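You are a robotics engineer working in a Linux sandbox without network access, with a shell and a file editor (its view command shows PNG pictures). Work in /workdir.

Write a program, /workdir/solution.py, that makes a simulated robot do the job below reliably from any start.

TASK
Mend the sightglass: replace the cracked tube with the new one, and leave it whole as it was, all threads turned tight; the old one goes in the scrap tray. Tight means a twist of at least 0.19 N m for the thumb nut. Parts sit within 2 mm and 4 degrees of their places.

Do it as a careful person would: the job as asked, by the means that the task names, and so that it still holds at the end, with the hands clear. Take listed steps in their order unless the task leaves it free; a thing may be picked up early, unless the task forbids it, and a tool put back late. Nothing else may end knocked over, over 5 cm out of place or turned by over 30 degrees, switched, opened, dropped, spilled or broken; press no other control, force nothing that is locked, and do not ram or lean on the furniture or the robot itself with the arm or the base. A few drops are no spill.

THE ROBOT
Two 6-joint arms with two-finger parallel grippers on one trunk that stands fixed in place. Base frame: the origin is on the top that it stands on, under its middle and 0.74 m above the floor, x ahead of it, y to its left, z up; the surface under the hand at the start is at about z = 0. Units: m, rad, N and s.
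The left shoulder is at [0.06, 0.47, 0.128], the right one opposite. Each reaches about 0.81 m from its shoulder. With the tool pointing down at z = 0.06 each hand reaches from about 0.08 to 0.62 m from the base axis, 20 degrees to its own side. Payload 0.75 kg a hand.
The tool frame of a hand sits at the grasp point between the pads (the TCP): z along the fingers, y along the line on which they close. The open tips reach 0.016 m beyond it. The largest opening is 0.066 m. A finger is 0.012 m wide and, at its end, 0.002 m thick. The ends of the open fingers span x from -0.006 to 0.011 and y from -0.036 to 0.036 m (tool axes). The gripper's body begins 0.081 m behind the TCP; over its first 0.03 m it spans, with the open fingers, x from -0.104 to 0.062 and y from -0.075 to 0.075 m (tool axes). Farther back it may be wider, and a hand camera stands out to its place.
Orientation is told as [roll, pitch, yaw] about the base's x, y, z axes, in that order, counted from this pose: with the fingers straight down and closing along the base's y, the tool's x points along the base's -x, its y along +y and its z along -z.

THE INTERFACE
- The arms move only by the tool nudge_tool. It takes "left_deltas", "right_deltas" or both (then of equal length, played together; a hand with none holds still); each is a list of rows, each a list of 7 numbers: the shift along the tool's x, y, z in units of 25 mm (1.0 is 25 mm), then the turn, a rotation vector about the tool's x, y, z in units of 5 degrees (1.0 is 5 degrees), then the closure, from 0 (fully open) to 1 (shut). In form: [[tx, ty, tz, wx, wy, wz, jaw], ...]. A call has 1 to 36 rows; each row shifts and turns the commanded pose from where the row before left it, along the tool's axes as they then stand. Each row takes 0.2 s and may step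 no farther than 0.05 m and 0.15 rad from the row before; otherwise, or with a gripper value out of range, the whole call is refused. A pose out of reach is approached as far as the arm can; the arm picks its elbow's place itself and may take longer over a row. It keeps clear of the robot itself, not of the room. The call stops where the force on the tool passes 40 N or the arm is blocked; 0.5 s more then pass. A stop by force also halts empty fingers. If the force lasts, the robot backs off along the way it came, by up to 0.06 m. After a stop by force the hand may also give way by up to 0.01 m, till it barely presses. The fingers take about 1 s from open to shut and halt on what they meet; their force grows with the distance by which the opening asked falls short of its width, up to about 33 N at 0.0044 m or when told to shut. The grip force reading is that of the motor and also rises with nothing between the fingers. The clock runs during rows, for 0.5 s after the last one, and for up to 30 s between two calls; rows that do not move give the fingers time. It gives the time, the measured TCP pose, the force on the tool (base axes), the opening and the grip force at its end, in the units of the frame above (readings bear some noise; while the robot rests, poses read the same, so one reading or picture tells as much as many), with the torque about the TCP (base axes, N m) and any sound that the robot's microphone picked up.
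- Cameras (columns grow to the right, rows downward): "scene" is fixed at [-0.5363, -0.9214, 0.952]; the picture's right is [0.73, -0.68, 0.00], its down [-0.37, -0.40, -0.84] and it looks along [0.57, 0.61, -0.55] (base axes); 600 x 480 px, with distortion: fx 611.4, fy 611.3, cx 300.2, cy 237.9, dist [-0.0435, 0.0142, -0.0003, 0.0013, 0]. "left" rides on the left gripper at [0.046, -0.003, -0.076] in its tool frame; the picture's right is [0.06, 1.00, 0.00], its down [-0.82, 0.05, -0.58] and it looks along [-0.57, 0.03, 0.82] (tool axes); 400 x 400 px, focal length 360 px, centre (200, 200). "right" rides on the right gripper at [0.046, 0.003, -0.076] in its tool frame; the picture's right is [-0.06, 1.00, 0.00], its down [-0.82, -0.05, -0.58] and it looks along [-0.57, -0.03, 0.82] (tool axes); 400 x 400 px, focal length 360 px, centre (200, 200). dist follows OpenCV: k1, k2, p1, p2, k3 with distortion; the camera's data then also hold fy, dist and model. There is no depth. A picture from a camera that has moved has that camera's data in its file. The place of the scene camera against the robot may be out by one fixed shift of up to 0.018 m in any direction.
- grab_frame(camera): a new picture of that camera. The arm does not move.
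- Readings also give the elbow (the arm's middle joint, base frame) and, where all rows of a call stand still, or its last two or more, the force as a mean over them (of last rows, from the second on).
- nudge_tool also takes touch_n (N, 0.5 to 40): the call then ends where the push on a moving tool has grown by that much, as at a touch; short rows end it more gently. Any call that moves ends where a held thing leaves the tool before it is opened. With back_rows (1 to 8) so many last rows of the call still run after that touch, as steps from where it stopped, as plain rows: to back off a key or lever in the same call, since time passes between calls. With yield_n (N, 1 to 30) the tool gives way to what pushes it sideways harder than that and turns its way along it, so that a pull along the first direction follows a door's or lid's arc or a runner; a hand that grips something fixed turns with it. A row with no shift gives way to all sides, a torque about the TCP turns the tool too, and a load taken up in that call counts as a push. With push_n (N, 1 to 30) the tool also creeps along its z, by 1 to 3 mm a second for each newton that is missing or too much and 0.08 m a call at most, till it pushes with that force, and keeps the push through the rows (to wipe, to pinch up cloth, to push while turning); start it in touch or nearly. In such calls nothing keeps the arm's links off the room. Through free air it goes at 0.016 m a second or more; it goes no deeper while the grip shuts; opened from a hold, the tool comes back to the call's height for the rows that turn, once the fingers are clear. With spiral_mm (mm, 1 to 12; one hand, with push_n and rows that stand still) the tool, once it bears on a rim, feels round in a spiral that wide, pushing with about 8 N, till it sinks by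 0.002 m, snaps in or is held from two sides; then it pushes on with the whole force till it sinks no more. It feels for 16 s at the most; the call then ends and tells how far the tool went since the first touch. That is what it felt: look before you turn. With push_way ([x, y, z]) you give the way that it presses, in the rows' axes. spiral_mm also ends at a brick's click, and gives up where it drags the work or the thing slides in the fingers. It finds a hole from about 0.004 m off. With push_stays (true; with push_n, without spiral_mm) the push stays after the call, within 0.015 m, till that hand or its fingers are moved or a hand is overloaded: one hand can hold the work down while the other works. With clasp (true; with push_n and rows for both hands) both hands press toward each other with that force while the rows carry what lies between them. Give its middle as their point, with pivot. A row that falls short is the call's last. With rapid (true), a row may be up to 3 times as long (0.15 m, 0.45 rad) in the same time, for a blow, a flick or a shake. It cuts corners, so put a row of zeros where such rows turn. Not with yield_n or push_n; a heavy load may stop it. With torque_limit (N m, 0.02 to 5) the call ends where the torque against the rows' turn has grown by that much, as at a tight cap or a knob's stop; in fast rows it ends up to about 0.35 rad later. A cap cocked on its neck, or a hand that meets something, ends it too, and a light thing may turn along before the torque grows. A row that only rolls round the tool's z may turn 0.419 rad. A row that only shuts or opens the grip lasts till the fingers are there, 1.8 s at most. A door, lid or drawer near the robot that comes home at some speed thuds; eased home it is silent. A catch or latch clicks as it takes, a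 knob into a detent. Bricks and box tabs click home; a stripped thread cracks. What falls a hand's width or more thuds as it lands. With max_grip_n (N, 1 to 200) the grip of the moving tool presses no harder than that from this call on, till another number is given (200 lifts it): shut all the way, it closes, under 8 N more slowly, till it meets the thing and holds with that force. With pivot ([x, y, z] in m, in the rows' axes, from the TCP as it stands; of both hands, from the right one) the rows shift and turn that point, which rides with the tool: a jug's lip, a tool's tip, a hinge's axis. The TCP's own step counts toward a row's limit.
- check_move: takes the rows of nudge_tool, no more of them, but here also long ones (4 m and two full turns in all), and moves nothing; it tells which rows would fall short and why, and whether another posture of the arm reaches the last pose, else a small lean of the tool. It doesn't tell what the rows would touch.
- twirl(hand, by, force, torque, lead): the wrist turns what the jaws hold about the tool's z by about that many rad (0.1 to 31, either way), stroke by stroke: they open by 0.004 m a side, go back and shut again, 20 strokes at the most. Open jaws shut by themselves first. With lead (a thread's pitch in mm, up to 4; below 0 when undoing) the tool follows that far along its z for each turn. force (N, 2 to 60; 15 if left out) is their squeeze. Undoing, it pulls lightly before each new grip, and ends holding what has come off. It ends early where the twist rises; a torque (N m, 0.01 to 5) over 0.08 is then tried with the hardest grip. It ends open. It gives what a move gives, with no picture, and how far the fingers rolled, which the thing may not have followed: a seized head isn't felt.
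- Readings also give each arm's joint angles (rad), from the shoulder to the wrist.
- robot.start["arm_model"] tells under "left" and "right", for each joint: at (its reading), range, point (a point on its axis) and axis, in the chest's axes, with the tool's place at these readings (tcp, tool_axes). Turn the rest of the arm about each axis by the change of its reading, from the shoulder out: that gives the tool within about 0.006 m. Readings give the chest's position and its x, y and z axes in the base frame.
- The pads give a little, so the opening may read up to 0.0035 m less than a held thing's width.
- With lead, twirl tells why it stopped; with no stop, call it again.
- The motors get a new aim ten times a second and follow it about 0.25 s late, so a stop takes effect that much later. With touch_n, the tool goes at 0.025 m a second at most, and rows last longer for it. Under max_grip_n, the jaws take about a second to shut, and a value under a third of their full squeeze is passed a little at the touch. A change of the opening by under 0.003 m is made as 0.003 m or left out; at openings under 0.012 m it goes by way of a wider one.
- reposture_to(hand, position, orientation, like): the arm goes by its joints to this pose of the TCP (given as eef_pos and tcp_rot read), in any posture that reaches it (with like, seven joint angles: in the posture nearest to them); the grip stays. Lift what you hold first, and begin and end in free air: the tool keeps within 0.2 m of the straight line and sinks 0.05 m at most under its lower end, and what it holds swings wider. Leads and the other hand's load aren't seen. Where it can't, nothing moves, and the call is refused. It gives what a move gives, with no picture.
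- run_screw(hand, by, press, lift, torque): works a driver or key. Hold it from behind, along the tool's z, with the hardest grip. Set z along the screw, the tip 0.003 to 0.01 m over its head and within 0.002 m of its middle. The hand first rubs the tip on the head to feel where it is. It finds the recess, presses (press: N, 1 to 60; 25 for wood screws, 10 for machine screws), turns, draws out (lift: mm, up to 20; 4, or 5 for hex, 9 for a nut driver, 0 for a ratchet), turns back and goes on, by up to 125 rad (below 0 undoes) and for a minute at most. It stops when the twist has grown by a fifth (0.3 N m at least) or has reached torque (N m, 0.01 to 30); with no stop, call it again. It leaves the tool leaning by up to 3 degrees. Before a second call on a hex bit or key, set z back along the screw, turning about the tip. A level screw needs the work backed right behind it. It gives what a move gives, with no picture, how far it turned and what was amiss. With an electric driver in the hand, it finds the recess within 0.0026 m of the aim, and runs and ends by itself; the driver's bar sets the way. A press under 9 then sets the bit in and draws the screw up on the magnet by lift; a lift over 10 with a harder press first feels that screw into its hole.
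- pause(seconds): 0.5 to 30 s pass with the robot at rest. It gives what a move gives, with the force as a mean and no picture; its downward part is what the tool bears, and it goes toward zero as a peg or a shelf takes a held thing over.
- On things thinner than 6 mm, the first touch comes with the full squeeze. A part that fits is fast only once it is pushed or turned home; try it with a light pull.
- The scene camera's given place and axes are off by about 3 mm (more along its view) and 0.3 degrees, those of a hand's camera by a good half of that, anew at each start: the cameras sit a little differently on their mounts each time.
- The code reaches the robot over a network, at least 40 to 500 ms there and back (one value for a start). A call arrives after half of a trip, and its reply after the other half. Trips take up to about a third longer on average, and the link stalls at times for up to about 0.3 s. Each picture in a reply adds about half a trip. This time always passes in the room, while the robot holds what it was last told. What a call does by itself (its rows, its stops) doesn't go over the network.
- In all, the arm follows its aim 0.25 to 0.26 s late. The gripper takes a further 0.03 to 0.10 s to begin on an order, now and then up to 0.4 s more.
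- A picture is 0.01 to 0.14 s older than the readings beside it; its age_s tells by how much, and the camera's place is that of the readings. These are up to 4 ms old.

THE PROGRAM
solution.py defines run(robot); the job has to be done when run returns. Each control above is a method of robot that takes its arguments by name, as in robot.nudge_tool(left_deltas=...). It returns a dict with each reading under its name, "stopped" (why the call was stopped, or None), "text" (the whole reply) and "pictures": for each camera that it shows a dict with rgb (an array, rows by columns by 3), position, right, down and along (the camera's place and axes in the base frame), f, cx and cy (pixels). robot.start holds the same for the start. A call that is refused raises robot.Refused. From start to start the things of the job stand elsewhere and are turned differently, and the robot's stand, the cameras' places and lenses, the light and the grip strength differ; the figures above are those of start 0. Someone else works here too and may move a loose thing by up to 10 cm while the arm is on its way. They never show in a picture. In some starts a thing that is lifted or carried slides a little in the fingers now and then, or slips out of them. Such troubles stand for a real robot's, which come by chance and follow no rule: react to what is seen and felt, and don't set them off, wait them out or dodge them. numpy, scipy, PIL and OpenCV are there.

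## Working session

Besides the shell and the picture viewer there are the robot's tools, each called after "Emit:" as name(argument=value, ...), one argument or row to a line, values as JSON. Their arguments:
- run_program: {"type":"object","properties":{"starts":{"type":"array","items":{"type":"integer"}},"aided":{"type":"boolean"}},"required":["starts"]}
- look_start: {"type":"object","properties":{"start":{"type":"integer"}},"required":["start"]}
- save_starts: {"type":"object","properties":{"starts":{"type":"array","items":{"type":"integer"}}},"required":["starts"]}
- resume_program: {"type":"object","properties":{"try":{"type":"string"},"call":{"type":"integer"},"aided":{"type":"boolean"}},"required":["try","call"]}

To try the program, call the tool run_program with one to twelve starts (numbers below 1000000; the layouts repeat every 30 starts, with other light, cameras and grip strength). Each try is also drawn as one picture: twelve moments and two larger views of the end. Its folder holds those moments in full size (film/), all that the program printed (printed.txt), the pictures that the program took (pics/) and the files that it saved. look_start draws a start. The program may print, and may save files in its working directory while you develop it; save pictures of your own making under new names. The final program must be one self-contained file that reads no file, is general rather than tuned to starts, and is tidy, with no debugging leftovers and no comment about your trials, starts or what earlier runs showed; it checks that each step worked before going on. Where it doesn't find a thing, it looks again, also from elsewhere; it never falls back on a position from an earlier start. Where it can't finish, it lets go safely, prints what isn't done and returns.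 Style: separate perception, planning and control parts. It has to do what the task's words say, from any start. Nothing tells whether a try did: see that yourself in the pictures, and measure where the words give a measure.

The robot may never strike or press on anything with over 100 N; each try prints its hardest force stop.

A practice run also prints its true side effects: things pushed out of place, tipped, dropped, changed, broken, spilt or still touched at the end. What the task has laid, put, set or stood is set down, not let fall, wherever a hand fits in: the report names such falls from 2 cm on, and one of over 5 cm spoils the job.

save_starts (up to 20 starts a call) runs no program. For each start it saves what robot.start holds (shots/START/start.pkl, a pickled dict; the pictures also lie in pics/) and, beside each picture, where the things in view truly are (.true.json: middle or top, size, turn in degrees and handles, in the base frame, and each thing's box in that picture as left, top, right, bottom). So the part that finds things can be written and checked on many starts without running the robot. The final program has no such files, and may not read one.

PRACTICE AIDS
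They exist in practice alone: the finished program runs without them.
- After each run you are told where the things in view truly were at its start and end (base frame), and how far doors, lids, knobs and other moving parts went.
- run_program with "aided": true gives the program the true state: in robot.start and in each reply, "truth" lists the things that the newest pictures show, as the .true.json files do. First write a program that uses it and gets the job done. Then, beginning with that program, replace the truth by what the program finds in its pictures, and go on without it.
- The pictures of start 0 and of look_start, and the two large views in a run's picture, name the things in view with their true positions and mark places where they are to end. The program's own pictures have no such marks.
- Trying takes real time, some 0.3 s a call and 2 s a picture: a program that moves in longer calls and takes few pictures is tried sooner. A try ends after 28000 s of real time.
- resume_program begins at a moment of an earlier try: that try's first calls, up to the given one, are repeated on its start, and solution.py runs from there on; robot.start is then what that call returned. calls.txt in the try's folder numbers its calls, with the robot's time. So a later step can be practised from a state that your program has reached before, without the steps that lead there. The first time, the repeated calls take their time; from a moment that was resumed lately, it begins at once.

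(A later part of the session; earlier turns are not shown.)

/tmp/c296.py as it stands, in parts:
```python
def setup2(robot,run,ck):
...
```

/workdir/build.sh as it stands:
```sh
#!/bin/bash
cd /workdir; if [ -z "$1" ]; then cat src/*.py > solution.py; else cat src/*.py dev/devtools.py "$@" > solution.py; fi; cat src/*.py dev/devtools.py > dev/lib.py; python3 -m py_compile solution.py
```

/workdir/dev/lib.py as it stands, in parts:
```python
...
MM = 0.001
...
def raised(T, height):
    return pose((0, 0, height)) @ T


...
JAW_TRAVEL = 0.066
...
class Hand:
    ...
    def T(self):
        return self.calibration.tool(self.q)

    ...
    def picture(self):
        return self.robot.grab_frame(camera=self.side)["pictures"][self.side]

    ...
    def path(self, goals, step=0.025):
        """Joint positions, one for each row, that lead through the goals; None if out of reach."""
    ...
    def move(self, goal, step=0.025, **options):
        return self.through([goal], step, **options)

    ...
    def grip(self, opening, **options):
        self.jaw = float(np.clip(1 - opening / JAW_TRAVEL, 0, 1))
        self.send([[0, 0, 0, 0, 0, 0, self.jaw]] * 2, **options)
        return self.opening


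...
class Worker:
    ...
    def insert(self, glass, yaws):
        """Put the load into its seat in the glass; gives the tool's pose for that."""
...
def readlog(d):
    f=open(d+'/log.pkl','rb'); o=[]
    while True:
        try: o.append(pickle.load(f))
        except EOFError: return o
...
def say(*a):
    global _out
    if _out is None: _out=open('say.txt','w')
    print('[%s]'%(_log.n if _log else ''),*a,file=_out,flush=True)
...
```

Emit:
run_program(
  starts=[360,365,361,362,363,364,366,367,368,297,298,299],
  aided=true,
)

```text
start 360: the program ran to its end; ended at 711 s after 434 calls; force stops 0; side effects: none; picture: runs/163_start360/film.png
truly, at the start (base frame, m): new tube middle [0.271, 0.253, 0.038], turned 127.0 degrees; top flange middle [0.22, 0.11, 0.152], turned -90.0 degrees; thumb nut middle [0.264, 0.11, 0.164], turned -90.0 degrees; thumb nut middle [0.198, 0.148, 0.164], turned -90.0 degrees; thumb nut middle [0.198, 0.072, 0.164], turned -90.0 degrees; cracked tube middle [0.22, 0.11, 0.099], turned -90.0 degrees; scrap tray top [0.143, -0.185, 0.004], turned -78.0 degrees; leaflet middle [0.513, 0.299, 0.133], turned -92.0 degrees
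truly, at the end (base frame, m): rubber seal middle [0.221, 0.11, 0.063], turned -90.0 degrees; new tube middle [0.22, 0.11, 0.099], turned 157.0 degrees; rubber seal middle [0.22, 0.109, 0.134], turned -118.0 degrees; top flange middle [0.055, 0.242, 0.017], turned -104.0 degrees; thumb nut middle [0.174, 0.271, 0.018], turned -66.0 degrees; thumb nut middle [-0.055, 0.283, 0.018], turned -79.0 degrees; cracked tube middle [0.12, -0.06, 0.038], turned -121.0 degrees; scrap tray top [0.143, -0.185, 0.004], turned -78.0 degrees; leaflet middle [0.513, 0.299, 0.133], turned -92.0 degrees; scrap tray middle [0.143, -0.185, 0.02], turned -78.0 degrees
[353] NOTE seek new tube [266.28 254.63   0.08] [231.58 300.18   0.15]

start 365: the program ran to its end; ended at 871 s after 483 calls; force stops 0; side effects: none; picture: runs/163_start365/film.png
truly, at the start (base frame, m): new tube middle [0.015, 0.102, 0.038], turned 33.0 degrees; top flange middle [0.17, 0.11, 0.152], turned -90.0 degrees; thumb nut middle [0.214, 0.11, 0.164], turned -90.0 degrees; thumb nut middle [0.148, 0.148, 0.164], turned -90.0 degrees; thumb nut middle [0.148, 0.072, 0.164], turned -90.0 degrees; cracked tube middle [0.17, 0.11, 0.099], turned -90.0 degrees; scrap tray top [0.198, -0.226, 0.004], turned -66.0 degrees; leaflet middle [0.453, 0.317, 0.133], turned -81.0 degrees; scrap tray middle [0.198, -0.226, 0.02], turned -66.0 degrees
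truly, at the end (base frame, m): rubber seal middle [0.17, 0.11, 0.063], turned -93.0 degrees; new tube middle [0.17, 0.11, 0.099], turned 18.0 degrees; rubber seal middle [0.17, 0.109, 0.134], turned -74.0 degrees; top flange middle [0.195, 0.292, 0.017], turned -90.0 degrees; thumb nut middle [-0.026, 0.192, 0.018], turned -47.0 degrees; thumb nut middle [-0.047, 0.273, 0.018], turned -50.0 degrees; thumb nut middle [0.273, 0.385, 0.018], turned 42.0 degrees; cracked tube middle [0.306, -0.007, 0.038], turned -77.0 degrees; scrap tray top [0.198, -0.226, 0.004], turned -66.0 degrees; can bell middle [-0.1, 0.09, 0.015], turned -77.0 degrees; leaflet middle [0.453, 0.317, 0.133], turned -81.0 degrees; scrap tray middle [0.198, -0.226, 0.02], turned -66.0 degrees
[54] NOTE seek new tube [150. 250.   0.] [  9.94 100.58   0.18]

start 361: the program ran to its end; ended at 838 s after 434 calls; force stops 0; side effects: none; picture: runs/163_start361/film.png
truly, at the start (base frame, m): rubber seal middle [0.22, 0.11, 0.063], turned -90.0 degrees; new tube middle [0.276, 0.314, 0.038], turned -121.0 degrees; top flange middle [0.22, 0.11, 0.152], turned -90.0 degrees; thumb nut middle [0.264, 0.11, 0.164], turned -90.0 degrees; thumb nut middle [0.198, 0.148, 0.164], turned -90.0 degrees; thumb nut middle [0.198, 0.072, 0.164], turned -90.0 degrees; cracked tube middle [0.22, 0.11, 0.099], turned -90.0 degrees; scrap tray top [0.287, -0.086, 0.004], turned -70.0 degrees; leaflet middle [0.488, 0.256, 0.133], turned -89.0 degrees; scrap tray middle [0.287, -0.086, 0.02], turned -70.0 degrees
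truly, at the end (base frame, m): rubber seal middle [0.22, 0.11, 0.063], turned -90.0 degrees; new tube middle [0.22, 0.11, 0.099], turned -151.0 degrees; rubber seal middle [0.221, 0.109, 0.134], turned -120.0 degrees; top flange middle [0.061, 0.248, 0.017], turned -89.0 degrees; thumb nut middle [0.181, 0.27, 0.018], turned -69.0 degrees; thumb nut middle [-0.039, 0.188, 0.018], turned -47.0 degrees; thumb nut middle [-0.058, 0.268, 0.018], turned -55.0 degrees; cracked tube middle [0.152, -0.064, 0.038], turned -104.0 degrees; scrap tray top [0.287, -0.086, 0.004], turned -70.0 degrees; scrap tray middle [0.287, -0.086, 0.02], turned -70.0 degrees; leaflet middle [0.488, 0.256, 0.133], turned -89.0 degrees; can bell middle [-0.05, 0.09, 0.015], turned -77.0 degrees

start 362: the program ran to its end; ended at 771 s after 466 calls; force stops 0; side effects: none; picture: runs/163_start362/film.png
truly, at the start (base frame, m): new tube middle [0.177, 0.252, 0.038], turned 138.0 degrees; top flange middle [0.17, 0.11, 0.152], turned -90.0 degrees; thumb nut middle [0.214, 0.11, 0.164], turned -90.0 degrees; thumb nut middle [0.148, 0.148, 0.164], turned -90.0 degrees; thumb nut middle [0.148, 0.072, 0.164], turned -90.0 degrees; cracked tube middle [0.17, 0.11, 0.099], turned -90.0 degrees; scrap tray top [0.119, -0.193, 0.004], turned -103.0 degrees; leaflet middle [0.454, 0.189, 0.133], turned -87.0 degrees
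truly, at the end (base frame, m): rubber seal middle [0.17, 0.11, 0.063], turned -94.0 degrees; new tube middle [0.17, 0.11, 0.099], turned 77.0 degrees; rubber seal middle [0.169, 0.11, 0.134], turned -164.0 degrees; top flange middle [0.007, 0.248, 0.017], turned -90.0 degrees; thumb nut middle [-0.101, 0.208, 0.018], turned -48.0 degrees; thumb nut middle [-0.095, 0.308, 0.018], turned -59.0 degrees; thumb nut middle [0.286, 0.454, 0.018], turned 64.0 degrees; cracked tube middle [0.212, -0.047, 0.038], turned -92.0 degrees; scrap tray top [0.119, -0.193, 0.004], turned -103.0 degrees; leaflet middle [0.454, 0.189, 0.133], turned -87.0 degrees; can bell middle [-0.1, 0.09, 0.015], turned -77.0 degrees; scrap tray middle [0.119, -0.193, 0.02], turned -103.0 degrees
[403] NOTE seated new tube False 0.71 TRUE [0.169, 0.111] foot 0.061 tilt 0

start 363: the program ran to its end; ended at 728 s after 456 calls; force stops 0; side effects: none; picture: runs/163_start363/film.png
truly, at the start (base frame, m): new tube middle [0.051, 0.316, 0.038], turned 94.0 degrees; top flange middle [0.17, 0.11, 0.152], turned -90.0 degrees; thumb nut middle [0.214, 0.11, 0.164], turned -90.0 degrees; thumb nut middle [0.148, 0.148, 0.164], turned -90.0 degrees; thumb nut middle [0.148, 0.072, 0.164], turned -90.0 degrees; cracked tube middle [0.17, 0.11, 0.099], turned -90.0 degrees; scrap tray top [0.336, -0.1, 0.004], turned -111.0 degrees; leaflet middle [0.422, 0.431, 0.133], turned -75.0 degrees
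truly, at the end (base frame, m): rubber seal middle [0.17, 0.11, 0.063], turned -90.0 degrees; new tube middle [0.169, 0.11, 0.099], turned 64.0 degrees; rubber seal middle [0.17, 0.109, 0.134], turned -134.0 degrees; top flange middle [0.184, 0.291, 0.017], turned -89.0 degrees; thumb nut middle [-0.056, 0.272, 0.018], turned -64.0 degrees; thumb nut middle [-0.074, 0.191, 0.018], turned -37.0 degrees; cracked tube middle [0.148, -0.057, 0.038], turned -93.0 degrees; scrap tray top [0.336, -0.1, 0.004], turned -111.0 degrees; can bell middle [-0.1, 0.09, 0.015], turned -77.0 degrees; scrap tray middle [0.336, -0.1, 0.02], turned -111.0 degrees; leaflet middle [0.422, 0.431, 0.133], turned -75.0 degrees
[383] NOTE seated new tube False 0.73 TRUE [0.169, 0.111] foot 0.061 tilt 0

start 364: the program ran to its end; ended at 733 s after 479 calls; force stops 0; side effects: none; picture: runs/163_start364/film.png
truly, at the start (base frame, m): new tube middle [0.033, 0.313, 0.038], turned 145.0 degrees; top flange middle [0.17, 0.11, 0.152], turned -90.0 degrees; thumb nut middle [0.214, 0.11, 0.164], turned -90.0 degrees; thumb nut middle [0.148, 0.148, 0.164], turned -90.0 degrees; thumb nut middle [0.148, 0.072, 0.164], turned -90.0 degrees; cracked tube middle [0.17, 0.11, 0.099], turned -90.0 degrees; scrap tray top [0.26, -0.135, 0.004], turned -85.0 degrees; leaflet middle [0.424, 0.314, 0.133], turned -77.0 degrees
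truly, at the end (base frame, m): rubber seal middle [0.17, 0.109, 0.063], turned -88.0 degrees; new tube middle [0.17, 0.11, 0.099], turned 130.0 degrees; rubber seal middle [0.17, 0.11, 0.134], turned 178.0 degrees; top flange middle [0.194, 0.29, 0.017], turned -90.0 degrees; thumb nut middle [-0.055, 0.268, 0.018], turned -56.0 degrees; thumb nut middle [-0.086, 0.198, 0.018], turned -31.0 degrees; thumb nut middle [-0.108, 0.327, 0.018], turned -76.0 degrees; cracked tube middle [0.286, 0.001, 0.038], turned -74.0 degrees; scrap tray top [0.26, -0.135, 0.004], turned -85.0 degrees; scrap tray middle [0.26, -0.135, 0.02], turned -85.0 degrees; can bell middle [-0.1, 0.09, 0.015], turned -77.0 degrees; leaflet middle [0.424, 0.314, 0.133], turned -77.0 degrees

start 366: the program ran to its end; ended at 659 s after 417 calls; force stops 0; side effects: none; picture: runs/163_start366/film.png
truly, at the start (base frame, m): new tube middle [0.13, 0.277, 0.038], turned -169.0 degrees; top flange middle [0.12, 0.11, 0.152], turned -90.0 degrees; thumb nut middle [0.164, 0.11, 0.164], turned -90.0 degrees; thumb nut middle [0.098, 0.148, 0.164], turned -90.0 degrees; thumb nut middle [0.098, 0.072, 0.164], turned -90.0 degrees; cracked tube middle [0.12, 0.11, 0.099], turned -90.0 degrees; leaflet middle [0.433, 0.25, 0.133], turned -88.0 degrees
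truly, at the end (base frame, m): rubber seal middle [0.12, 0.11, 0.063], turned -89.0 degrees; new tube middle [0.12, 0.11, 0.099], turned 131.0 degrees; rubber seal middle [0.12, 0.11, 0.134], turned -120.0 degrees; top flange middle [-0.037, 0.257, 0.017], turned -89.0 degrees; thumb nut middle [-0.126, 0.177, 0.018], turned -37.0 degrees; thumb nut middle [-0.128, 0.337, 0.018], turned -76.0 degrees; thumb nut middle [0.248, 0.001, 0.018], turned 2.0 degrees; cracked tube middle [0.179, -0.049, 0.038], turned -89.0 degrees; scrap tray top [0.013, -0.22, 0.004], turned -106.0 degrees; can bell middle [-0.15, 0.09, 0.015], turned -77.0 degrees; leaflet middle [0.433, 0.25, 0.133], turned -88.0 degrees; scrap tray middle [0.013, -0.22, 0.02], turned -106.0 degrees
[30]   large True (np.float64(0.54), array([ 0.01, -0.22]), 74) NOTE weak

start 367: the program ran to its end; ended at 758 s after 452 calls; force stops 0; side effects: none; picture: runs/163_start367/film.png
truly, at the start (base frame, m): new tube middle [0.082, 0.327, 0.038], turned -100.0 degrees; top flange middle [0.17, 0.11, 0.152], turned -90.0 degrees; thumb nut middle [0.214, 0.11, 0.164], turned -90.0 degrees; thumb nut middle [0.148, 0.148, 0.164], turned -90.0 degrees; thumb nut middle [0.148, 0.072, 0.164], turned -90.0 degrees; cracked tube middle [0.17, 0.11, 0.099], turned -90.0 degrees; scrap tray top [0.293, -0.226, 0.004], turned -91.0 degrees; leaflet middle [0.477, 0.177, 0.133], turned -80.0 degrees; scrap tray middle [0.293, -0.226, 0.02], turned -91.0 degrees
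truly, at the end (base frame, m): rubber seal middle [0.169, 0.111, 0.063], turned -87.0 degrees; new tube middle [0.17, 0.11, 0.099], turned -145.0 degrees; rubber seal middle [0.17, 0.11, 0.134], turned 178.0 degrees; top flange middle [0.204, 0.285, 0.017], turned -90.0 degrees; thumb nut middle [-0.057, 0.268, 0.018], turned -52.0 degrees; thumb nut middle [-0.059, 0.177, 0.018], turned -31.0 degrees; cracked tube middle [0.232, -0.046, 0.038], turned -90.0 degrees; scrap tray top [0.293, -0.226, 0.004], turned -91.0 degrees; can bell middle [-0.1, 0.09, 0.015], turned -77.0 degrees; leaflet middle [0.477, 0.177, 0.133], turned -80.0 degrees; scrap tray middle [0.293, -0.226, 0.02], turned -91.0 degrees
[42] NOTE seek new tube [150. 250.   0.] [ 80.05 329.06   0.02]

start 368: the program ran to its end; ended at 768 s after 440 calls; force stops 0; side effects: none; picture: runs/163_start368/film.png
truly, at the start (base frame, m): rubber seal middle [0.17, 0.11, 0.063], turned -90.0 degrees; new tube middle [0.337, 0.201, 0.038], turned -148.0 degrees; top flange middle [0.17, 0.11, 0.152], turned -90.0 degrees; thumb nut middle [0.214, 0.11, 0.164], turned -90.0 degrees; thumb nut middle [0.148, 0.148, 0.164], turned -90.0 degrees; thumb nut middle [0.148, 0.072, 0.164], turned -90.0 degrees; cracked tube middle [0.17, 0.11, 0.099], turned -90.0 degrees; scrap tray top [0.267, -0.105, 0.004], turned -116.0 degrees; leaflet middle [0.509, 0.208, 0.133], turned -91.0 degrees
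truly, at the end (base frame, m): rubber seal middle [0.17, 0.11, 0.063], turned -89.0 degrees; new tube middle [0.17, 0.111, 0.099], turned -164.0 degrees; rubber seal middle [0.17, 0.11, 0.134], turned -82.0 degrees; top flange middle [0.197, 0.291, 0.017], turned -91.0 degrees; thumb nut middle [0.317, 0.301, 0.018], turned 56.0 degrees; cracked tube middle [0.166, -0.061, 0.038], turned -89.0 degrees; scrap tray top [0.267, -0.105, 0.004], turned -116.0 degrees; scrap tray middle [0.267, -0.105, 0.02], turned -116.0 degrees; can bell middle [-0.1, 0.09, 0.015], turned -77.0 degrees; leaflet middle [0.509, 0.208, 0.133], turned -91.0 degrees
[348]   hold new tube [ 1.11 -0.41  9.8   0.31  1.07  0.01] NOTE slid

start 297: the program ran to its end; ended at 699 s after 434 calls; force stops 0; side effects: none; picture: runs/163_start297/film.png
truly, at the start (base frame, m): rubber seal middle [0.22, 0.11, 0.063], turned -90.0 degrees; new tube middle [0.288, 0.275, 0.038], turned 146.0 degrees; top flange middle [0.22, 0.11, 0.152], turned -90.0 degrees; thumb nut middle [0.264, 0.11, 0.164], turned -90.0 degrees; thumb nut middle [0.198, 0.148, 0.164], turned -90.0 degrees; thumb nut middle [0.198, 0.072, 0.164], turned -90.0 degrees; cracked tube middle [0.22, 0.11, 0.099], turned -90.0 degrees; scrap tray top [0.246, -0.216, 0.004], turned -123.0 degrees; leaflet middle [0.506, 0.252, 0.133], turned -81.0 degrees; scrap tray middle [0.246, -0.216, 0.02], turned -123.0 degrees
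truly, at the end (base frame, m): rubber seal middle [0.221, 0.11, 0.063], turned -94.0 degrees; new tube middle [0.221, 0.11, 0.099], turned 116.0 degrees; rubber seal middle [0.221, 0.109, 0.134], turned -120.0 degrees; top flange middle [0.06, 0.245, 0.017], turned -104.0 degrees; thumb nut middle [0.179, 0.276, 0.018], turned -65.0 degrees; thumb nut middle [-0.049, 0.205, 0.018], turned -41.0 degrees; thumb nut middle [-0.058, 0.284, 0.018], turned -65.0 degrees; cracked tube middle [0.161, -0.055, 0.038], turned -107.0 degrees; scrap tray top [0.246, -0.216, 0.004], turned -123.0 degrees; leaflet middle [0.506, 0.252, 0.133], turned -81.0 degrees; can bell middle [-0.05, 0.09, 0.015], turned -77.0 degrees; scrap tray middle [0.246, -0.216, 0.02], turned -123.0 degrees
[46] NOTE seek new tube [150. 250.   0.] [289.91 269.39   0.23]

start 298: the program ran to its end; ended at 679 s after 419 calls; force stops 0; side effects: none; picture: runs/163_start298/film.png
truly, at the start (base frame, m): new tube middle [0.183, 0.305, 0.038], turned -12.0 degrees; top flange middle [0.17, 0.11, 0.152], turned -90.0 degrees; thumb nut middle [0.214, 0.11, 0.164], turned -90.0 degrees; thumb nut middle [0.148, 0.148, 0.164], turned -90.0 degrees; thumb nut middle [0.148, 0.072, 0.164], turned -90.0 degrees; cracked tube middle [0.17, 0.11, 0.099], turned -90.0 degrees; scrap tray top [0.252, -0.155, 0.004], turned -124.0 degrees; leaflet middle [0.463, 0.228, 0.133], turned -92.0 degrees; scrap tray middle [0.252, -0.155, 0.02], turned -124.0 degrees
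truly, at the end (base frame, m): rubber seal middle [0.171, 0.11, 0.063], turned -88.0 degrees; new tube middle [0.17, 0.11, 0.099], turned -27.0 degrees; rubber seal middle [0.17, 0.109, 0.134], turned -89.0 degrees; top flange middle [0.007, 0.249, 0.017], turned -90.0 degrees; thumb nut middle [-0.093, 0.188, 0.018], turned -41.0 degrees; thumb nut middle [-0.094, 0.309, 0.018], turned -63.0 degrees; thumb nut middle [0.29, 0.421, 0.018], turned 56.0 degrees; cracked tube middle [0.189, -0.05, 0.038], turned -89.0 degrees; scrap tray top [0.252, -0.155, 0.004], turned -124.0 degrees; leaflet middle [0.463, 0.228, 0.133], turned -92.0 degrees; can bell middle [-0.1, 0.09, 0.015], turned -77.0 degrees; scrap tray middle [0.252, -0.155, 0.02], turned -124.0 degrees

start 299: the program ran to its end; ended at 748 s after 454 calls; force stops 0; side effects: none; picture: runs/163_start299/film.png
truly, at the start (base frame, m): new tube middle [0.21, 0.479, 0.038], turned -43.0 degrees; top flange middle [0.17, 0.11, 0.152], turned -90.0 degrees; thumb nut middle [0.214, 0.11, 0.164], turned -90.0 degrees; thumb nut middle [0.148, 0.148, 0.164], turned -90.0 degrees; thumb nut middle [0.148, 0.072, 0.164], turned -90.0 degrees; cracked tube middle [0.17, 0.11, 0.099], turned -90.0 degrees; scrap tray top [0.158, -0.096, 0.004], turned -116.0 degrees; leaflet middle [0.445, 0.289, 0.133], turned -74.0 degrees
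truly, at the end (base frame, m): rubber seal middle [0.17, 0.109, 0.063], turned -90.0 degrees; new tube middle [0.17, 0.11, 0.099], turned -60.0 degrees; rubber seal middle [0.17, 0.11, 0.134], turned -91.0 degrees; top flange middle [0.182, 0.288, 0.017], turned -88.0 degrees; thumb nut middle [-0.015, 0.183, 0.018], turned -29.0 degrees; thumb nut middle [-0.046, 0.251, 0.018], turned -36.0 degrees; thumb nut middle [-0.104, 0.202, 0.018], turned -31.0 degrees; cracked tube middle [0.281, 0.0, 0.038], turned -74.0 degrees; scrap tray top [0.158, -0.096, 0.004], turned -116.0 degrees; scrap tray middle [0.158, -0.096, 0.02], turned -116.0 degrees; can bell middle [-0.1, 0.09, 0.015], turned -77.0 degrees; leaflet middle [0.445, 0.289, 0.133], turned -74.0 degrees
```

```bash
cd /workdir; grep -E "CHECKPOINT" runs/163_start360/say.txt runs/163_start365/say.txt; awk '/===== take_seal_off/,/===== take_tube_out/' runs/163_start360/say.txt | cut -c1-200
cat > /tmp/e1.py <<'E'
def st(tag,h):
    r=h.reply
    print(tag,'p',h.T[:3,3]*1e3,'w%.1f'%(h.opening*1e3),'F',np.round(h.force,1),[(t['name'][:7],t['centre'],t['tilt']) for t in r['truth'] if ('seal' in t['name'] or 'tube' in t['name']) and t['centre'][2]>.05])
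E
cat /tmp/c296.py | head -10 > /tmp/s2.py; sed -i '/^_ob=/d; /^def _obj/d' /tmp/s2.py; cat /tmp/s2.py
```

```text
runs/163_start360/say.txt:[19] CHECKPOINT 19 find_glass
runs/163_start360/say.txt:[34] CHECKPOINT 34 survey_bench
runs/163_start360/say.txt:[210] CHECKPOINT 210 take_nuts_off
runs/163_start360/say.txt:[250] CHECKPOINT 250 take_flange_off
runs/163_start360/say.txt:[287] CHECKPOINT 287 take_seal_off
runs/163_start360/say.txt:[345] CHECKPOINT 345 take_tube_out
runs/163_start360/say.txt:[399] CHECKPOINT 399 put_tube_in
runs/163_start360/say.txt:[434] CHECKPOINT 434 put_seal_on
runs/163_start365/say.txt:[19] CHECKPOINT 19 find_glass
runs/163_start365/say.txt:[54] CHECKPOINT 54 survey_bench
runs/163_start365/say.txt:[220] CHECKPOINT 220 take_nuts_off
runs/163_start365/say.txt:[260] CHECKPOINT 260 take_flange_off
runs/163_start365/say.txt:[295] CHECKPOINT 295 take_seal_off
runs/163_start365/say.txt:[347] CHECKPOINT 347 take_tube_out
runs/163_start365/say.txt:[423] CHECKPOINT 423 put_tube_in
runs/163_start365/say.txt:[483] CHECKPOINT 483 put_seal_on
[250] ===== take_seal_off
[254]   fit sight b:0.67/178 cracked:0.86/24 upper_s:0.82/167 view[ 0.29 -0.41  0.26 -0.04 -0.01  0.01] body[ 0.01 -0.2  -0.11 -0.03 -0.03  0.  ]
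[261] descend  True t472 p [231.14 127.27 151.89] yaw-30 miss [ 0.18 -0.07  0.29  0.1  -0.1  -0.02] w22.0 Fz-4 Tz-0.01 
[262] grasp ['upper seal'] True t474 p [230.94 126.96 152.39] yaw-30  w6.8 Fz1 Tz0.00 TRUE [0.22, 0.11] foot 0.129 tilt 179
[268] draw_out  True t482 p [230.3  126.22 174.28] yaw-30  w6.8 Fz-6 Tz-0.05 TRUE [0.22, 0.109] foot 0.151 tilt 179
[272]   fit find_hold b:0.84/146 body[-0.18  0.18 -1.07  0.39 -0.18 -0.  ]
[272]   fit find_hold b:0.85/144 body[ 0.24  0.21 -0.35  0.32  1.   -0.  ]
[272]   fit find_hold b:0.84/146 body[ 0.32  0.21 -3.06  0.39 -2.06 -0.  ]
[272]   fit find_hold b:0.84/145 body[-0.29  0.23  2.49  0.28  2.51  0.  ]
[272]   hold upper seal [-0.18  0.18 -1.07  0.39 -0.18 -0.  ] 
[277] descend  True t495 p [257.38 381.1   54.5 ] yaw15 miss [-0.39 -0.21 -0.34 -0.02 -0.21 -0.38] w6.8 Fz-7 Tz0.02 TRUE [0.265, 0.359] foot 0.032 tilt 179
[281] descend  True t502 p [257.09 381.52  27.09] yaw15 miss [-0.68  0.21 -0.75  0.16  0.17 -0.03] w6.8 Fz4 Tz0.06 TRUE [0.265, 0.359] foot 0.004 tilt 179
[284] press  True t505 p [256.6  381.97  22.31] yaw15 miss [-1.16  0.66 21.47  0.21  0.29  0.05] w6.8 Fz8 Tz-0.01 TRUE [0.264, 0.36] foot 0.0 tilt 179
[287] release   t509 p [254.35 381.53  54.89] yaw15  w22.0 Fz-7 Tz-0.02 
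[287] set_down  True t509 p [254.35 381.53  54.89] yaw15  w22.0 Fz-7 Tz-0.02 
[287] CHECKPOINT 287 take_seal_off
[287] ===== take_tube_out
def setup2(robot,run,ck):
    global _log,SAVE
    now=robot.start
    robot=_log=Log(robot,None)
    job,k0=restore(robot,run,ck)
    for w in (job.left,job.right):
        h=w.hand; h.note(now); h.jaw=0.0; h.load=None
        h.lead=np.clip(h.felt_lead(),-h.BAND,h.BAND); h.pressing=False
    return job
```

```bash
cd /workdir; cat > /tmp/e2.py <<'E'
def run(robot):
    job=setup2(robot,'163_start360',250); w=job.left; h=w.hand; g=job.glass
    h.jaw=1-.022/JAW_TRAVEL
    st('before',h); h.grip(0); st('grip',h)
    start=h.T
    for z in np.arange(3,24,3.5)*MM:
        h.move(raised(start,z),rest=2); st('up %.1f'%(z*1e3),h)
    h.picture()
    h.move(raised(start,.05),rest=2); st('up 50',h); h.picture()
E
./build.sh dev/trace.py /tmp/s2.py /tmp/e1.py /tmp/e2.py
```

```text
(no output)
```

Emit:
resume_program(
  try="162_start360",
  call=245,
  aided=true,
)

```text
start 360: the program ran to its end; ended at 470 s after 10 calls; force stops 0; side effects: sg seal is still touched; picture: runs/164_start360/film.png
truly, at the start (base frame, m): new tube middle [0.271, 0.253, 0.038], turned 127.0 degrees; top flange middle [0.22, 0.11, 0.152], turned -90.0 degrees; thumb nut middle [0.264, 0.11, 0.164], turned -90.0 degrees; thumb nut middle [0.198, 0.148, 0.164], turned -90.0 degrees; thumb nut middle [0.198, 0.072, 0.164], turned -90.0 degrees; cracked tube middle [0.22, 0.11, 0.099], turned -90.0 degrees; scrap tray top [0.143, -0.185, 0.004], turned -78.0 degrees; leaflet middle [0.513, 0.299, 0.133], turned -92.0 degrees
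truly, at the end (base frame, m): rubber seal middle [0.22, 0.11, 0.064], turned -90.0 degrees; new tube middle [0.271, 0.253, 0.038], turned 127.0 degrees; rubber seal middle [0.22, 0.111, 0.186], turned -90.0 degrees; top flange middle [0.056, 0.241, 0.017], turned -75.0 degrees; thumb nut middle [0.177, 0.269, 0.018], turned -68.0 degrees; thumb nut middle [-0.055, 0.282, 0.018], turned -75.0 degrees; cracked tube middle [0.22, 0.11, 0.099], turned -90.0 degrees; scrap tray top [0.143, -0.185, 0.004], turned -78.0 degrees; leaflet middle [0.513, 0.299, 0.133], turned -92.0 degrees; scrap tray middle [0.143, -0.185, 0.02], turned -78.0 degrees
before p [231.13 127.66 150.98] w22.0 F [ 5.3 -9.6  1.4] [('cracked', [0.22, 0.11, 0.099], 0)]
grip p [230.93 127.95 151.28] w6.8 F [  5.2 -10.3   1.4] [('cracked', [0.22, 0.111, 0.099], 1)]
up 3.0 p [230.11 129.04 153.02] w6.8 F [ 0.4 -0.4 -6.5] [('cracked', [0.22, 0.111, 0.1], 2)]
up 6.5 p [230.7  128.33 158.32] w6.8 F [-0.1  0.1 -6.6] [('cracked', [0.22, 0.11, 0.099], 0)]
up 10.0 p [230.88 128.83 163.95] w6.8 F [ 0.9 -3.2 -3.1] [('cracked', [0.22, 0.11, 0.099], 0)]
up 13.5 p [231.27 128.31 166.47] w6.8 F [-4.2  8.  -4. ] [('cracked', [0.22, 0.11, 0.099], 0)]
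up 17.0 p [231.27 128.32 167.89] w6.8 F [-4.3  8.8 -4.5] [('cracked', [0.22, 0.11, 0.099], 0)]
up 20.5 p [230.97 128.01 171.79] w6.8 F [ 0.2  0.2 -6.4] [('cracked', [0.22, 0.11, 0.099], 0)]
up 50 p [230.53 127.66 201.88] w6.8 F [ 0.4 -0.4 -6.4] [('rubber ', [0.22, 0.11, 0.064], 0), ('rubber ', [0.22, 0.111, 0.186], 178), ('cracked', [0.22, 0.11, 0.099], 0)]
```

```bash
cd /workdir; cat > /tmp/e3.py <<'E'
def run(robot):
    job=setup2(robot,'163_start360',287)
    for s in (job.take_tube_out,job.put_tube_in,job.put_seal_on):
        say('=====',s.__name__); s()
    print(''.join(l[:160] for l in open('say.txt') if 'FAILED' in l or 'NOTE' in l or '====' in l))
E
./build.sh dev/trace.py /tmp/s2.py /tmp/e1.py /tmp/e3.py
```

```text
(no output)
```

Emit:
resume_program(
  try="162_start360",
  call=272,
  aided=true,
)

```text
start 360: the program ran to its end; ended at 982 s after 374 calls; force stops 0; side effects: none; picture: runs/165_start360/film.png
truly, at the start (base frame, m): new tube middle [0.271, 0.253, 0.038], turned 127.0 degrees; top flange middle [0.22, 0.11, 0.152], turned -90.0 degrees; thumb nut middle [0.264, 0.11, 0.164], turned -90.0 degrees; thumb nut middle [0.198, 0.148, 0.164], turned -90.0 degrees; thumb nut middle [0.198, 0.072, 0.164], turned -90.0 degrees; cracked tube middle [0.22, 0.11, 0.099], turned -90.0 degrees; scrap tray top [0.143, -0.185, 0.004], turned -78.0 degrees; leaflet middle [0.513, 0.299, 0.133], turned -92.0 degrees
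truly, at the end (base frame, m): rubber seal middle [0.221, 0.11, 0.063], turned -30.0 degrees; new tube middle [0.221, 0.11, 0.099], turned 141.0 degrees; rubber seal middle [0.221, 0.11, 0.134], turned -134.0 degrees; top flange middle [0.056, 0.241, 0.017], turned -75.0 degrees; thumb nut middle [0.177, 0.269, 0.018], turned -68.0 degrees; thumb nut middle [-0.055, 0.282, 0.018], turned -75.0 degrees; cracked tube middle [0.122, -0.059, 0.038], turned -61.0 degrees; scrap tray top [0.143, -0.185, 0.004], turned -78.0 degrees; leaflet middle [0.513, 0.299, 0.133], turned -92.0 degrees; scrap tray middle [0.143, -0.185, 0.02], turned -78.0 degrees
[287] ===== take_tube_out
[291] NOTE leaning (np.float64(5.771284108273067), np.float64(0.7384711490684162)) 0.5844025434676858
[317]   hold cracked tube [-4.57  0.39 -2.67  0.27 -2.56 -0.01] NOTE slid
[317] NOTE empty True [0.65 0.56 0.48]
[345] NOTE leaning (np.float64(6.006341559503004), np.float64(0.7794326823550767)) 0.5184429549421486
[371] NOTE cling
[430] NOTE cling
[495] NOTE cling
[574] ===== put_tube_in
[620] ===== put_seal_on
```

```bash
cd /workdir; awk '/===== take_tube_out/,/===== put_tube_in/' runs/165_start360/say.txt | grep -v "fit find_hold\|fit find_lean" | cut -c1-190; python3 - <<'E'
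import sys; sys.path.insert(0,'/workdir/dev')
from lib import *
L=readlog('/workdir/runs/165_start360'); last=None
for n,(nm,k,r) in enumerate(L[:290]):
    if nm=='nudge_tool':
        s=[(t['name'][:5],t['centre'],t['tilt'],t['yaw']) for t in r['truth'] if ('seal' in t['name'] or 'crack' in t['name']) and t['centre'][2]>.05]
        s2=[(a,[round(x*500) for x in b],round(c/3)) for a,b,c,d in s]
        if s2!=last and n<110: print(n+287,s)
        last=s2
E
```

```text
[287] ===== take_tube_out
[291]   fit sight b:0.68/234 cracked:0.58/144 view[ 0.58 -0.45  0.02  0.04 -0.03 -0.01] body[ 0.08  1.28  0.55 -0.09  0.68  0.  ]
[291] NOTE leaning (np.float64(5.771284108273067), np.float64(0.7384711490684162)) 0.5844025434676858
[303] descend  True t521 p [218.36 111.87 137.03] yaw-60 miss [ 0.26  0.12  0.54 -0.24  0.09  0.34] w55.7 Fz1 Tz0.00 
[304] grasp ['cracked tube'] True t522 p [218.16 112.37 136.93] yaw-60  w44.0 Fz-1 Tz0.01 TRUE [0.221, 0.106] foot 0.061 tilt 12
[307] press  True t526 p [217.38 111.55 136.32] yaw-60 miss [-0.78 -0.81  5.39 -0.38  0.11  0.09] w43.8 Fz11 Tz-0.01 TRUE [0.221, 0.105] foot 0.061 tilt 12
[310] press  True t530 p [218.3  106.78 137.06] yaw-60 miss [-1.04 -1.5   5.28 -0.6   0.33  0.06] w43.3 Fz17 Tz0.04 TRUE [0.221, 0.103] foot 0.062 tilt 8
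[315] draw_out  True t536 p [218.43 107.95 150.47] yaw-60  w43.3 Fz-8 Tz0.01 TRUE [0.221, 0.104] foot 0.076 tilt 8
[317]   hold cracked tube [-4.57  0.39 -2.67  0.27 -2.56 -0.01] NOTE slid
[317] NOTE empty True [0.65 0.56 0.48]
[321]   hold cracked tube [ 0.18 -0.38 -0.3   0.4  -0.04 -0.  ] 
[321]   fit sight b:0.67/205 view[ 0.48 -0.26  0.03  0.04 -0.08  0.01]
[328] descend  True t554 p [215.24 109.68 148.86] yaw-0 miss [-0.13  0.33  0.31  0.03  0.23 -0.05] w43.3 Fz-5 Tz0.02 TRUE [0.218, 0.109] foot 0.076 tilt 3
[338] press  True t566 p [216.39 109.83 135.  ] yaw-0 miss [ 1.02  0.48  4.44 -0.09 -0.29 -0.1 ] w43.3 Fz15 Tz-0.07 TRUE [0.22, 0.109] foot 0.062 tilt 3
[338] insert   t566 p [216.39 109.83 135.  ] yaw-0  w43.3 Fz15 Tz-0.07 TRUE [0.22, 0.109] foot 0.062 tilt 3
[341] release   t570 p [216.19 111.2  170.48] yaw-0  w56.3 Fz-6 Tz-0.04 
[345]   fit sight b:0.68/265 cracked:0.52/140 view[ 0.45 -0.4   0.14  0.02 -0.   -0.01] body[-0.27 -0.21 -0.88  0.05  0.33  0.  ]
[345] NOTE leaning (np.float64(6.006341559503004), np.float64(0.7794326823550767)) 0.5184429549421486
[358] descend  True t591 p [218.48 113.7  139.12] yaw0 miss [-0.01 -0.13  1.6  -0.07  0.05  0.31] w56.1 Fz1 Tz0.03 
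[359] grasp ['cracked tube'] True t592 p [218.58 114.09 139.12] yaw-0  w42.9 Fz-0 Tz-0.06 TRUE [0.22, 0.111] foot 0.06 tilt 5
[361] press  True t595 p [218.98 113.88 138.81] yaw0 miss [ 0.4  -0.2   5.69 -0.17  0.    0.24] w42.9 Fz14 Tz-0.04 TRUE [0.22, 0.111] foot 0.06 tilt 5
[364] press  True t599 p [223.1  114.11 139.01] yaw0 miss [ 0.1   0.15  5.42 -0.1   0.15  0.23] w42.9 Fz15 Tz0.02 TRUE [0.222, 0.111] foot 0.061 tilt 6
[369] draw_out  True t605 p [222.46 114.41 153.34] yaw1  w42.9 Fz-7 Tz0.06 TRUE [0.222, 0.111] foot 0.075 tilt 7
[371]   hold cracked tube [-0.18  0.57 -0.35 -0.36 -0.36  0.  ] 
[371] NOTE cling
[375]   hold cracked tube [-0.05  0.08 -0.02 -0.09 -0.06  0.  ] 
[375]   fit sight b:0.70/210 view[ 0.61 -0.2   0.21  0.05 -0.04  0.  ]
[383] descend  True t622 p [217.6  110.52 152.93] yaw-1 miss [ 0.37  0.46  0.92  0.09 -0.09 -0.19] w42.9 Fz-4 Tz0.05 TRUE [0.221, 0.11] foot 0.075 tilt 2
[394] press  True t636 p [216.95 110.13 139.23] yaw-1 miss [-0.28  0.07  5.22 -0.12  0.02 -0.14] w42.9 Fz14 Tz0.01 TRUE [0.221, 0.11] foot 0.062 tilt 3
[394] insert   t636 p [216.95 110.13 139.23] yaw-1  w42.9 Fz14 Tz0.01 TRUE [0.221, 0.11] foot 0.062 tilt 3
[397] release   t640 p [217.63 110.66 173.88] yaw-0  w55.9 Fz-6 Tz0.02 
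[401]   fit sight b:0.72/251 cracked:0.81/134 view[ 0.31 -0.3  -0.19  0.04 -0.05  0.  ] body[-1.18 -0.61  0.4  -0.46 -0.51  0.  ]
[406] descend  True t650 p [215.71 110.   136.13] yaw-0 miss [ 0.31 -0.22 -0.43 -0.   -0.    0.05] w55.9 Fz1 Tz-0.05 
[407] grasp ['cracked tube'] True t652 p [215.01 110.59 134.52] yaw-0  w42.9 Fz0 Tz-0.02 TRUE [0.219, 0.11] foot 0.061 tilt 4
[409] press  True t655 p [215.41 110.4  134.2 ] yaw-0 miss [ 0.4  -0.2   5.68 -0.18 -0.05  0.  ] w42.9 Fz14 Tz-0.01 TRUE [0.219, 0.11] foot 0.061 tilt 4
[413] press  True t660 p [219.23 109.55 132.73] yaw-0 miss [-0.14 -0.83  3.47 -0.11 -0.08  0.05] w42.9 Fz17 Tz-0.03 TRUE [0.221, 0.109] foot 0.061 tilt 0
[418] press  True t666 p [222.76 109.47 133.23] yaw-0 miss [-0.61 -0.89  3.13 -0.16  0.29  0.21] w42.9 Fz20 Tz0.02 TRUE [0.223, 0.109] foot 0.06 tilt 3
[423] press  True t672 p [226.54 110.14 133.88] yaw-0 miss [-0.88 -0.2   3.15 -0.16  0.14  0.08] w42.9 Fz22 Tz-0.04 TRUE [0.225, 0.11] foot 0.06 tilt 5
[428] draw_out  True t678 p [226.13 109.97 149.68] yaw-0  w42.9 Fz-6 Tz-0.03 TRUE [0.225, 0.11] foot 0.076 tilt 5
[430]   hold cracked tube [-0.46 -0.02 -1.22 -0.12 -1.09  0.  ] 
[430] NOTE cling
[434]   hold cracked tube [-0.21 -0.   -0.27  0.   -0.3   0.  ] 
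[434]   fit sight b:0.71/208 view[ 0.54 -0.35  0.18  0.04  0.   -0.01]
[443] descend  True t698 p [217.33 111.02 147.67] yaw-0 miss [-0.43  0.68  0.37  0.13  0.12  0.09] w42.9 Fz-3 Tz-0.02 TRUE [0.22, 0.111] foot 0.075 tilt 2
[456] press  True t714 p [218.69 110.57 132.61] yaw-0 miss [ 0.93  0.23  3.31 -0.17 -0.28 -0.01] w42.9 Fz17 Tz-0.02 TRUE [0.221, 0.111] foot 0.061 tilt 1
[456] insert   t714 p [218.69 110.57 132.61] yaw-0  w42.9 Fz17 Tz-0.02 TRUE [0.221, 0.111] foot 0.061 tilt 1
[459] release   t718 p [218.27 112.51 165.16] yaw-1  w55.9 Fz-6 Tz-0.01 
[463]   fit sight b:0.71/257 cracked:0.82/151 view[ 0.45 -0.16  0.04  0.04  0.01 -0.01] body[ 1.82  1.41 -0.1  -0.18  0.33 -0.  ]
[473] descend  True t736 p [220.75 110.38 136.9 ] yaw-0 miss [ 1.26 -1.37  1.05 -0.32 -0.03  0.04] w55.9 Fz4 Tz0.08 
[474] grasp ['cracked tube'] True t738 p [220.46 110.39 136.7 ] yaw-1  w42.9 Fz10 Tz-0.03 TRUE [0.222, 0.11] foot 0.061 tilt 0
[475] press  True t739 p [220.46 110.39 136.7 ] yaw-1 miss [-0. -0.  6.  0. -0.  0.] w42.9 Fz12 Tz0.00 TRUE [0.222, 0.11] foot 0.061 tilt 0
[479] press  True t744 p [223.86 110.52 137.43] yaw-0 miss [-0.56  0.17  5.67 -0.39  0.1   0.33] w42.9 Fz17 Tz0.09 TRUE [0.223, 0.11] foot 0.06 tilt 2
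[483] press  True t749 p [227.5  110.68 138.2 ] yaw-1 miss [-0.91  0.38  5.59 -0.22  0.12  0.19] w42.9 Fz18 Tz0.01 TRUE [0.225, 0.11] foot 0.06 tilt 5
[488] press  True t755 p [231.9  110.07 138.65] yaw-0 miss [-0.55 -0.19  5.4  -0.39 -0.03  0.32] w42.9 Fz20 Tz0.01 TRUE [0.228, 0.11] foot 0.06 tilt 8
[493] draw_out  True t761 p [231.88 110.57 152.86] yaw-0  w42.9 Fz-7 Tz0.07 TRUE [0.227, 0.11] foot 0.074 tilt 8
[495]   hold cracked tube [ 0.12  0.24  0.25 -0.21 -0.1   0.  ] 
[495] NOTE cling
[499]   hold cracked tube [-0.02  0.05  0.04 -0.06 -0.03 -0.  ] 
[499]   fit sight b:0.71/217 view[ 0.49 -0.38  0.12  0.07 -0.01  0.02]
[503] descend  True t773 p [218.95 110.09 151.16] yaw-0 miss [ 0.55 -0.12 -0.84  0.05 -0.09 -0.07] w42.9 Fz3 Tz0.04 TRUE [0.221, 0.11] foot 0.074 tilt 1
[514] press  True t787 p [219.8  109.52 136.75] yaw-0 miss [ 1.41 -0.69  2.75 -0.24 -0.09 -0.13] w42.9 Fz18 Tz-0.07 TRUE [0.221, 0.109] foot 0.061 tilt 0
[514] insert   t787 p [219.8  109.52 136.75] yaw-0  w42.9 Fz18 Tz-0.07 TRUE [0.221, 0.109] foot 0.061 tilt 0
[517] release   t791 p [219.68 110.65 168.58] yaw-0  w55.9 Fz-6 Tz0.02 
[521]   fit sight b:0.72/248 cracked:0.81/148 view[ 0.35 -0.13  0.16  0.    0.03 -0.  ] body[ 1.16 -0.54 -0.17  0.06  0.18 -0.  ]
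[528] descend  True t805 p [218.91 109.83 134.8 ] yaw-0 miss [ 0.13  0.27 -0.9   0.09 -0.35 -0.11] w55.9 Fz0 Tz-0.02 
[529] grasp ['cracked tube'] True t806 p [218.82 109.74 134.89] yaw-0  w42.9 Fz-1 Tz0.01 TRUE [0.221, 0.109] foot 0.061 tilt 0
[531] press  True t809 p [218.72 109.74 134.66] yaw-0 miss [-0.09  0.    5.77 -0.29 -0.11 -0.  ] w42.9 Fz16 Tz0.02 TRUE [0.221, 0.109] foot 0.061 tilt 0
[535] press  True t814 p [222.43 109.39 135.15] yaw-0 miss [-0.24 -0.33  5.41 -0.4  -0.13  0.27] w42.9 Fz21 Tz0.13 TRUE [0.223, 0.109] foot 0.06 tilt 3
[539] press  True t819 p [226.16 109.34 135.81] yaw-0 miss [-0.5  -0.34  5.19 -0.4  -0.1   0.15] w42.9 Fz21 Tz-0.06 TRUE [0.225, 0.109] foot 0.06 tilt 6
[543] press  True t824 p [230.24 109.5  136.6 ] yaw-0 miss [-0.47 -0.15  5.3  -0.4  -0.02  0.09] w42.9 Fz19 Tz-0.11 TRUE [0.227, 0.109] foot 0.06 tilt 9
[548] draw_out  True t830 p [230.82 109.82 151.28] yaw-1  w42.9 Fz-6 Tz-0.01 TRUE [0.228, 0.109] foot 0.074 tilt 9
[550]   hold cracked tube [ 0.35  0.16 -0.13 -0.14  0.27  0.  ] 
[550]  empty False [0.11 0.31 0.34]
[554]   hold cracked tube [ 0.11  0.13 -0.1  -0.12 -0.01  0.  ] 
[554]  wears False
[558]   hold cracked tube [ 0.01  0.01 -0.02  0.    0.   -0.  ] 
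[563] descend  True t849 p [120.37 -61.04 105.07] yaw-30 miss [ 0.22 -0.96 -0.87  0.05 -0.04 -0.07] w42.9 Fz-4 Tz-0.02 TRUE [0.122, -0.06] foot 0.03 tilt 1
[567] descend  True t855 p [120.   -59.74  79.01] yaw-30 miss [-0.16  0.34  0.07  0.25  0.16  0.03] w42.9 Fz1 Tz0.01 TRUE [0.121, -0.058] foot 0.004 tilt 0
[571] press  True t860 p [120.43 -60.54  74.76] yaw-30 miss [ 0.27 -0.46 22.81 -0.25  0.12 -0.13] w42.9 Fz15 Tz0.01 TRUE [0.122, -0.059] foot 0.0 tilt 0
[574] release   t864 p [120.44 -61.07 103.47] yaw-30  w55.9 Fz-7 Tz0.00 
[574] set_down  True t864 p [120.44 -61.07 103.47] yaw-30  w55.9 Fz-7 Tz0.00 
[574] ===== put_tube_in
290 [('rubbe', [0.22, 0.098, 0.068], 11, -90.0), ('crack', [0.22, 0.105, 0.103], 11, -90.0)]
304 [('rubbe', [0.22, 0.099, 0.068], 12, -90.0), ('crack', [0.221, 0.106, 0.103], 12, -90.0)]
305 [('rubbe', [0.22, 0.098, 0.068], 12, -90.0), ('crack', [0.221, 0.106, 0.103], 12, -90.0)]
307 [('rubbe', [0.22, 0.098, 0.068], 12, -90.0), ('crack', [0.221, 0.105, 0.103], 12, -90.0)]
308 [('rubbe', [0.22, 0.098, 0.069], 9, -90.0), ('crack', [0.221, 0.103, 0.104], 9, -90.0)]
312 [('rubbe', [0.22, 0.097, 0.071], 8, -89.0), ('crack', [0.221, 0.102, 0.106], 8, -89.0)]
313 [('rubbe', [0.22, 0.098, 0.073], 8, -89.0), ('crack', [0.221, 0.103, 0.108], 8, -89.0)]
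314 [('rubbe', [0.219, 0.099, 0.079], 8, -89.0), ('crack', [0.22, 0.104, 0.115], 8, -89.0)]
315 [('rubbe', [0.22, 0.099, 0.082], 8, -89.0), ('crack', [0.221, 0.104, 0.117], 8, -89.0)]
316 [('rubbe', [0.219, 0.106, 0.113], 4, -89.0), ('crack', [0.22, 0.109, 0.149], 4, -89.0)]
320 [('rubbe', [0.224, 0.105, 0.11], 4, -30.0), ('crack', [0.222, 0.107, 0.145], 4, -30.0)]
322 [('rubbe', [0.218, 0.107, 0.094], 2, -30.0), ('crack', [0.217, 0.109, 0.13], 3, -30.0)]
323 [('rubbe', [0.218, 0.108, 0.084], 2, -30.0), ('crack', [0.218, 0.11, 0.119], 2, -30.0)]
324 [('rubbe', [0.218, 0.108, 0.081], 2, -31.0), ('crack', [0.218, 0.11, 0.117], 3, -31.0)]
325 [('rubbe', [0.218, 0.107, 0.079], 2, -30.0), ('crack', [0.218, 0.109, 0.115], 3, -30.0)]
326 [('rubbe', [0.219, 0.108, 0.077], 2, -30.0), ('crack', [0.219, 0.109, 0.113], 2, -30.0)]
327 [('rubbe', [0.217, 0.108, 0.078], 2, -30.0), ('crack', [0.218, 0.109, 0.114], 2, -30.0)]
328 [('rubbe', [0.218, 0.107, 0.08], 2, -30.0), ('crack', [0.218, 0.109, 0.115], 3, -30.0)]
329 [('rubbe', [0.219, 0.106, 0.078], 3, -30.0), ('crack', [0.219, 0.108, 0.114], 3, -30.0)]
330 [('rubbe', [0.219, 0.107, 0.077], 2, -30.0), ('crack', [0.219, 0.109, 0.113], 3, -30.0)]
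332 [('rubbe', [0.22, 0.106, 0.073], 2, -30.0), ('crack', [0.219, 0.108, 0.109], 3, -30.0)]
334 [('rubbe', [0.219, 0.107, 0.071], 2, -30.0), ('crack', [0.219, 0.109, 0.106], 3, -30.0)]
335 [('rubbe', [0.218, 0.106, 0.069], 2, -30.0), ('crack', [0.218, 0.108, 0.104], 3, -30.0)]
336 [('rubbe', [0.219, 0.107, 0.067], 2, -30.0), ('crack', [0.219, 0.109, 0.103], 3, -30.0)]
337 [('rubbe', [0.219, 0.107, 0.066], 3, -30.0), ('crack', [0.219, 0.109, 0.102], 3, -30.0)]
339 [('rubbe', [0.219, 0.107, 0.066], 3, -30.0), ('crack', [0.22, 0.109, 0.101], 3, -30.0)]
340 [('rubbe', [0.219, 0.107, 0.065], 5, -30.0), ('crack', [0.22, 0.11, 0.101], 5, -30.0)]
359 [('rubbe', [0.22, 0.108, 0.065], 4, -31.0), ('crack', [0.22, 0.111, 0.101], 5, -30.0)]
360 [('rubbe', [0.22, 0.107, 0.065], 5, -30.0), ('crack', [0.22, 0.111, 0.101], 5, -30.0)]
362 [('rubbe', [0.22, 0.107, 0.066], 6, -30.0), ('crack', [0.222, 0.111, 0.101], 7, -30.0)]
365 [('rubbe', [0.22, 0.107, 0.066], 6, -30.0), ('crack', [0.222, 0.11, 0.101], 7, -30.0)]
366 [('rubbe', [0.219, 0.108, 0.07], 6, -30.0), ('crack', [0.222, 0.111, 0.105], 6, -30.0)]
367 [('rubbe', [0.22, 0.108, 0.072], 6, -30.0), ('crack', [0.222, 0.111, 0.107], 6, -30.0)]
368 [('rubbe', [0.219, 0.108, 0.076], 6, -30.0), ('crack', [0.222, 0.111, 0.111], 7, -30.0)]
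369 [('rubbe', [0.219, 0.108, 0.08], 6, -30.0), ('crack', [0.222, 0.111, 0.115], 7, -30.0)]
370 [('rubbe', [0.222, 0.11, 0.11], 3, -30.0), ('crack', [0.22, 0.11, 0.145], 3, -30.0)]
374 [('rubbe', [0.224, 0.108, 0.106], 3, -31.0), ('crack', [0.222, 0.107, 0.141], 3, -31.0)]
376 [('rubbe', [0.222, 0.11, 0.09], 2, -31.0), ('crack', [0.221, 0.11, 0.125], 2, -31.0)]
377 [('rubbe', [0.222, 0.11, 0.084], 2, -31.0), ('crack', [0.221, 0.111, 0.119], 2, -31.0)]
378 [('rubbe', [0.222, 0.109, 0.078], 2, -31.0), ('crack', [0.221, 0.109, 0.113], 2, -31.0)]
379 [('rubbe', [0.221, 0.109, 0.077], 2, -31.0), ('crack', [0.219, 0.109, 0.112], 2, -31.0)]
380 [('rubbe', [0.222, 0.11, 0.078], 2, -31.0), ('crack', [0.221, 0.11, 0.114], 2, -31.0)]
381 [('rubbe', [0.221, 0.109, 0.078], 2, -31.0), ('crack', [0.22, 0.11, 0.114], 2, -31.0)]
383 [('rubbe', [0.223, 0.11, 0.079], 2, -31.0), ('crack', [0.221, 0.11, 0.114], 2, -31.0)]
384 [('rubbe', [0.222, 0.11, 0.077], 2, -31.0), ('crack', [0.221, 0.11, 0.113], 2, -31.0)]
386 [('rubbe', [0.222, 0.11, 0.074], 2, -31.0), ('crack', [0.221, 0.11, 0.109], 2, -31.0)]
387 [('rubbe', [0.221, 0.11, 0.073], 2, -31.0), ('crack', [0.22, 0.11, 0.109], 2, -31.0)]
388 [('rubbe', [0.222, 0.109, 0.072], 2, -31.0), ('crack', [0.221, 0.109, 0.107], 2, -31.0)]
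389 [('rubbe', [0.223, 0.109, 0.07], 3, -31.0), ('crack', [0.222, 0.109, 0.106], 3, -31.0)]
390 [('rubbe', [0.223, 0.11, 0.069], 3, -31.0), ('crack', [0.221, 0.11, 0.105], 2, -31.0)]
391 [('rubbe', [0.223, 0.109, 0.068], 3, -31.0), ('crack', [0.221, 0.109, 0.103], 2, -31.0)]
392 [('rubbe', [0.223, 0.11, 0.066], 2, -31.0), ('crack', [0.221, 0.11, 0.102], 2, -31.0)]
393 [('rubbe', [0.222, 0.109, 0.066], 3, -31.0), ('crack', [0.221, 0.11, 0.101], 2, -31.0)]
396 [('rubbe', [0.222, 0.109, 0.065], 4, -31.0), ('crack', [0.22, 0.11, 0.101], 4, -31.0)]
```

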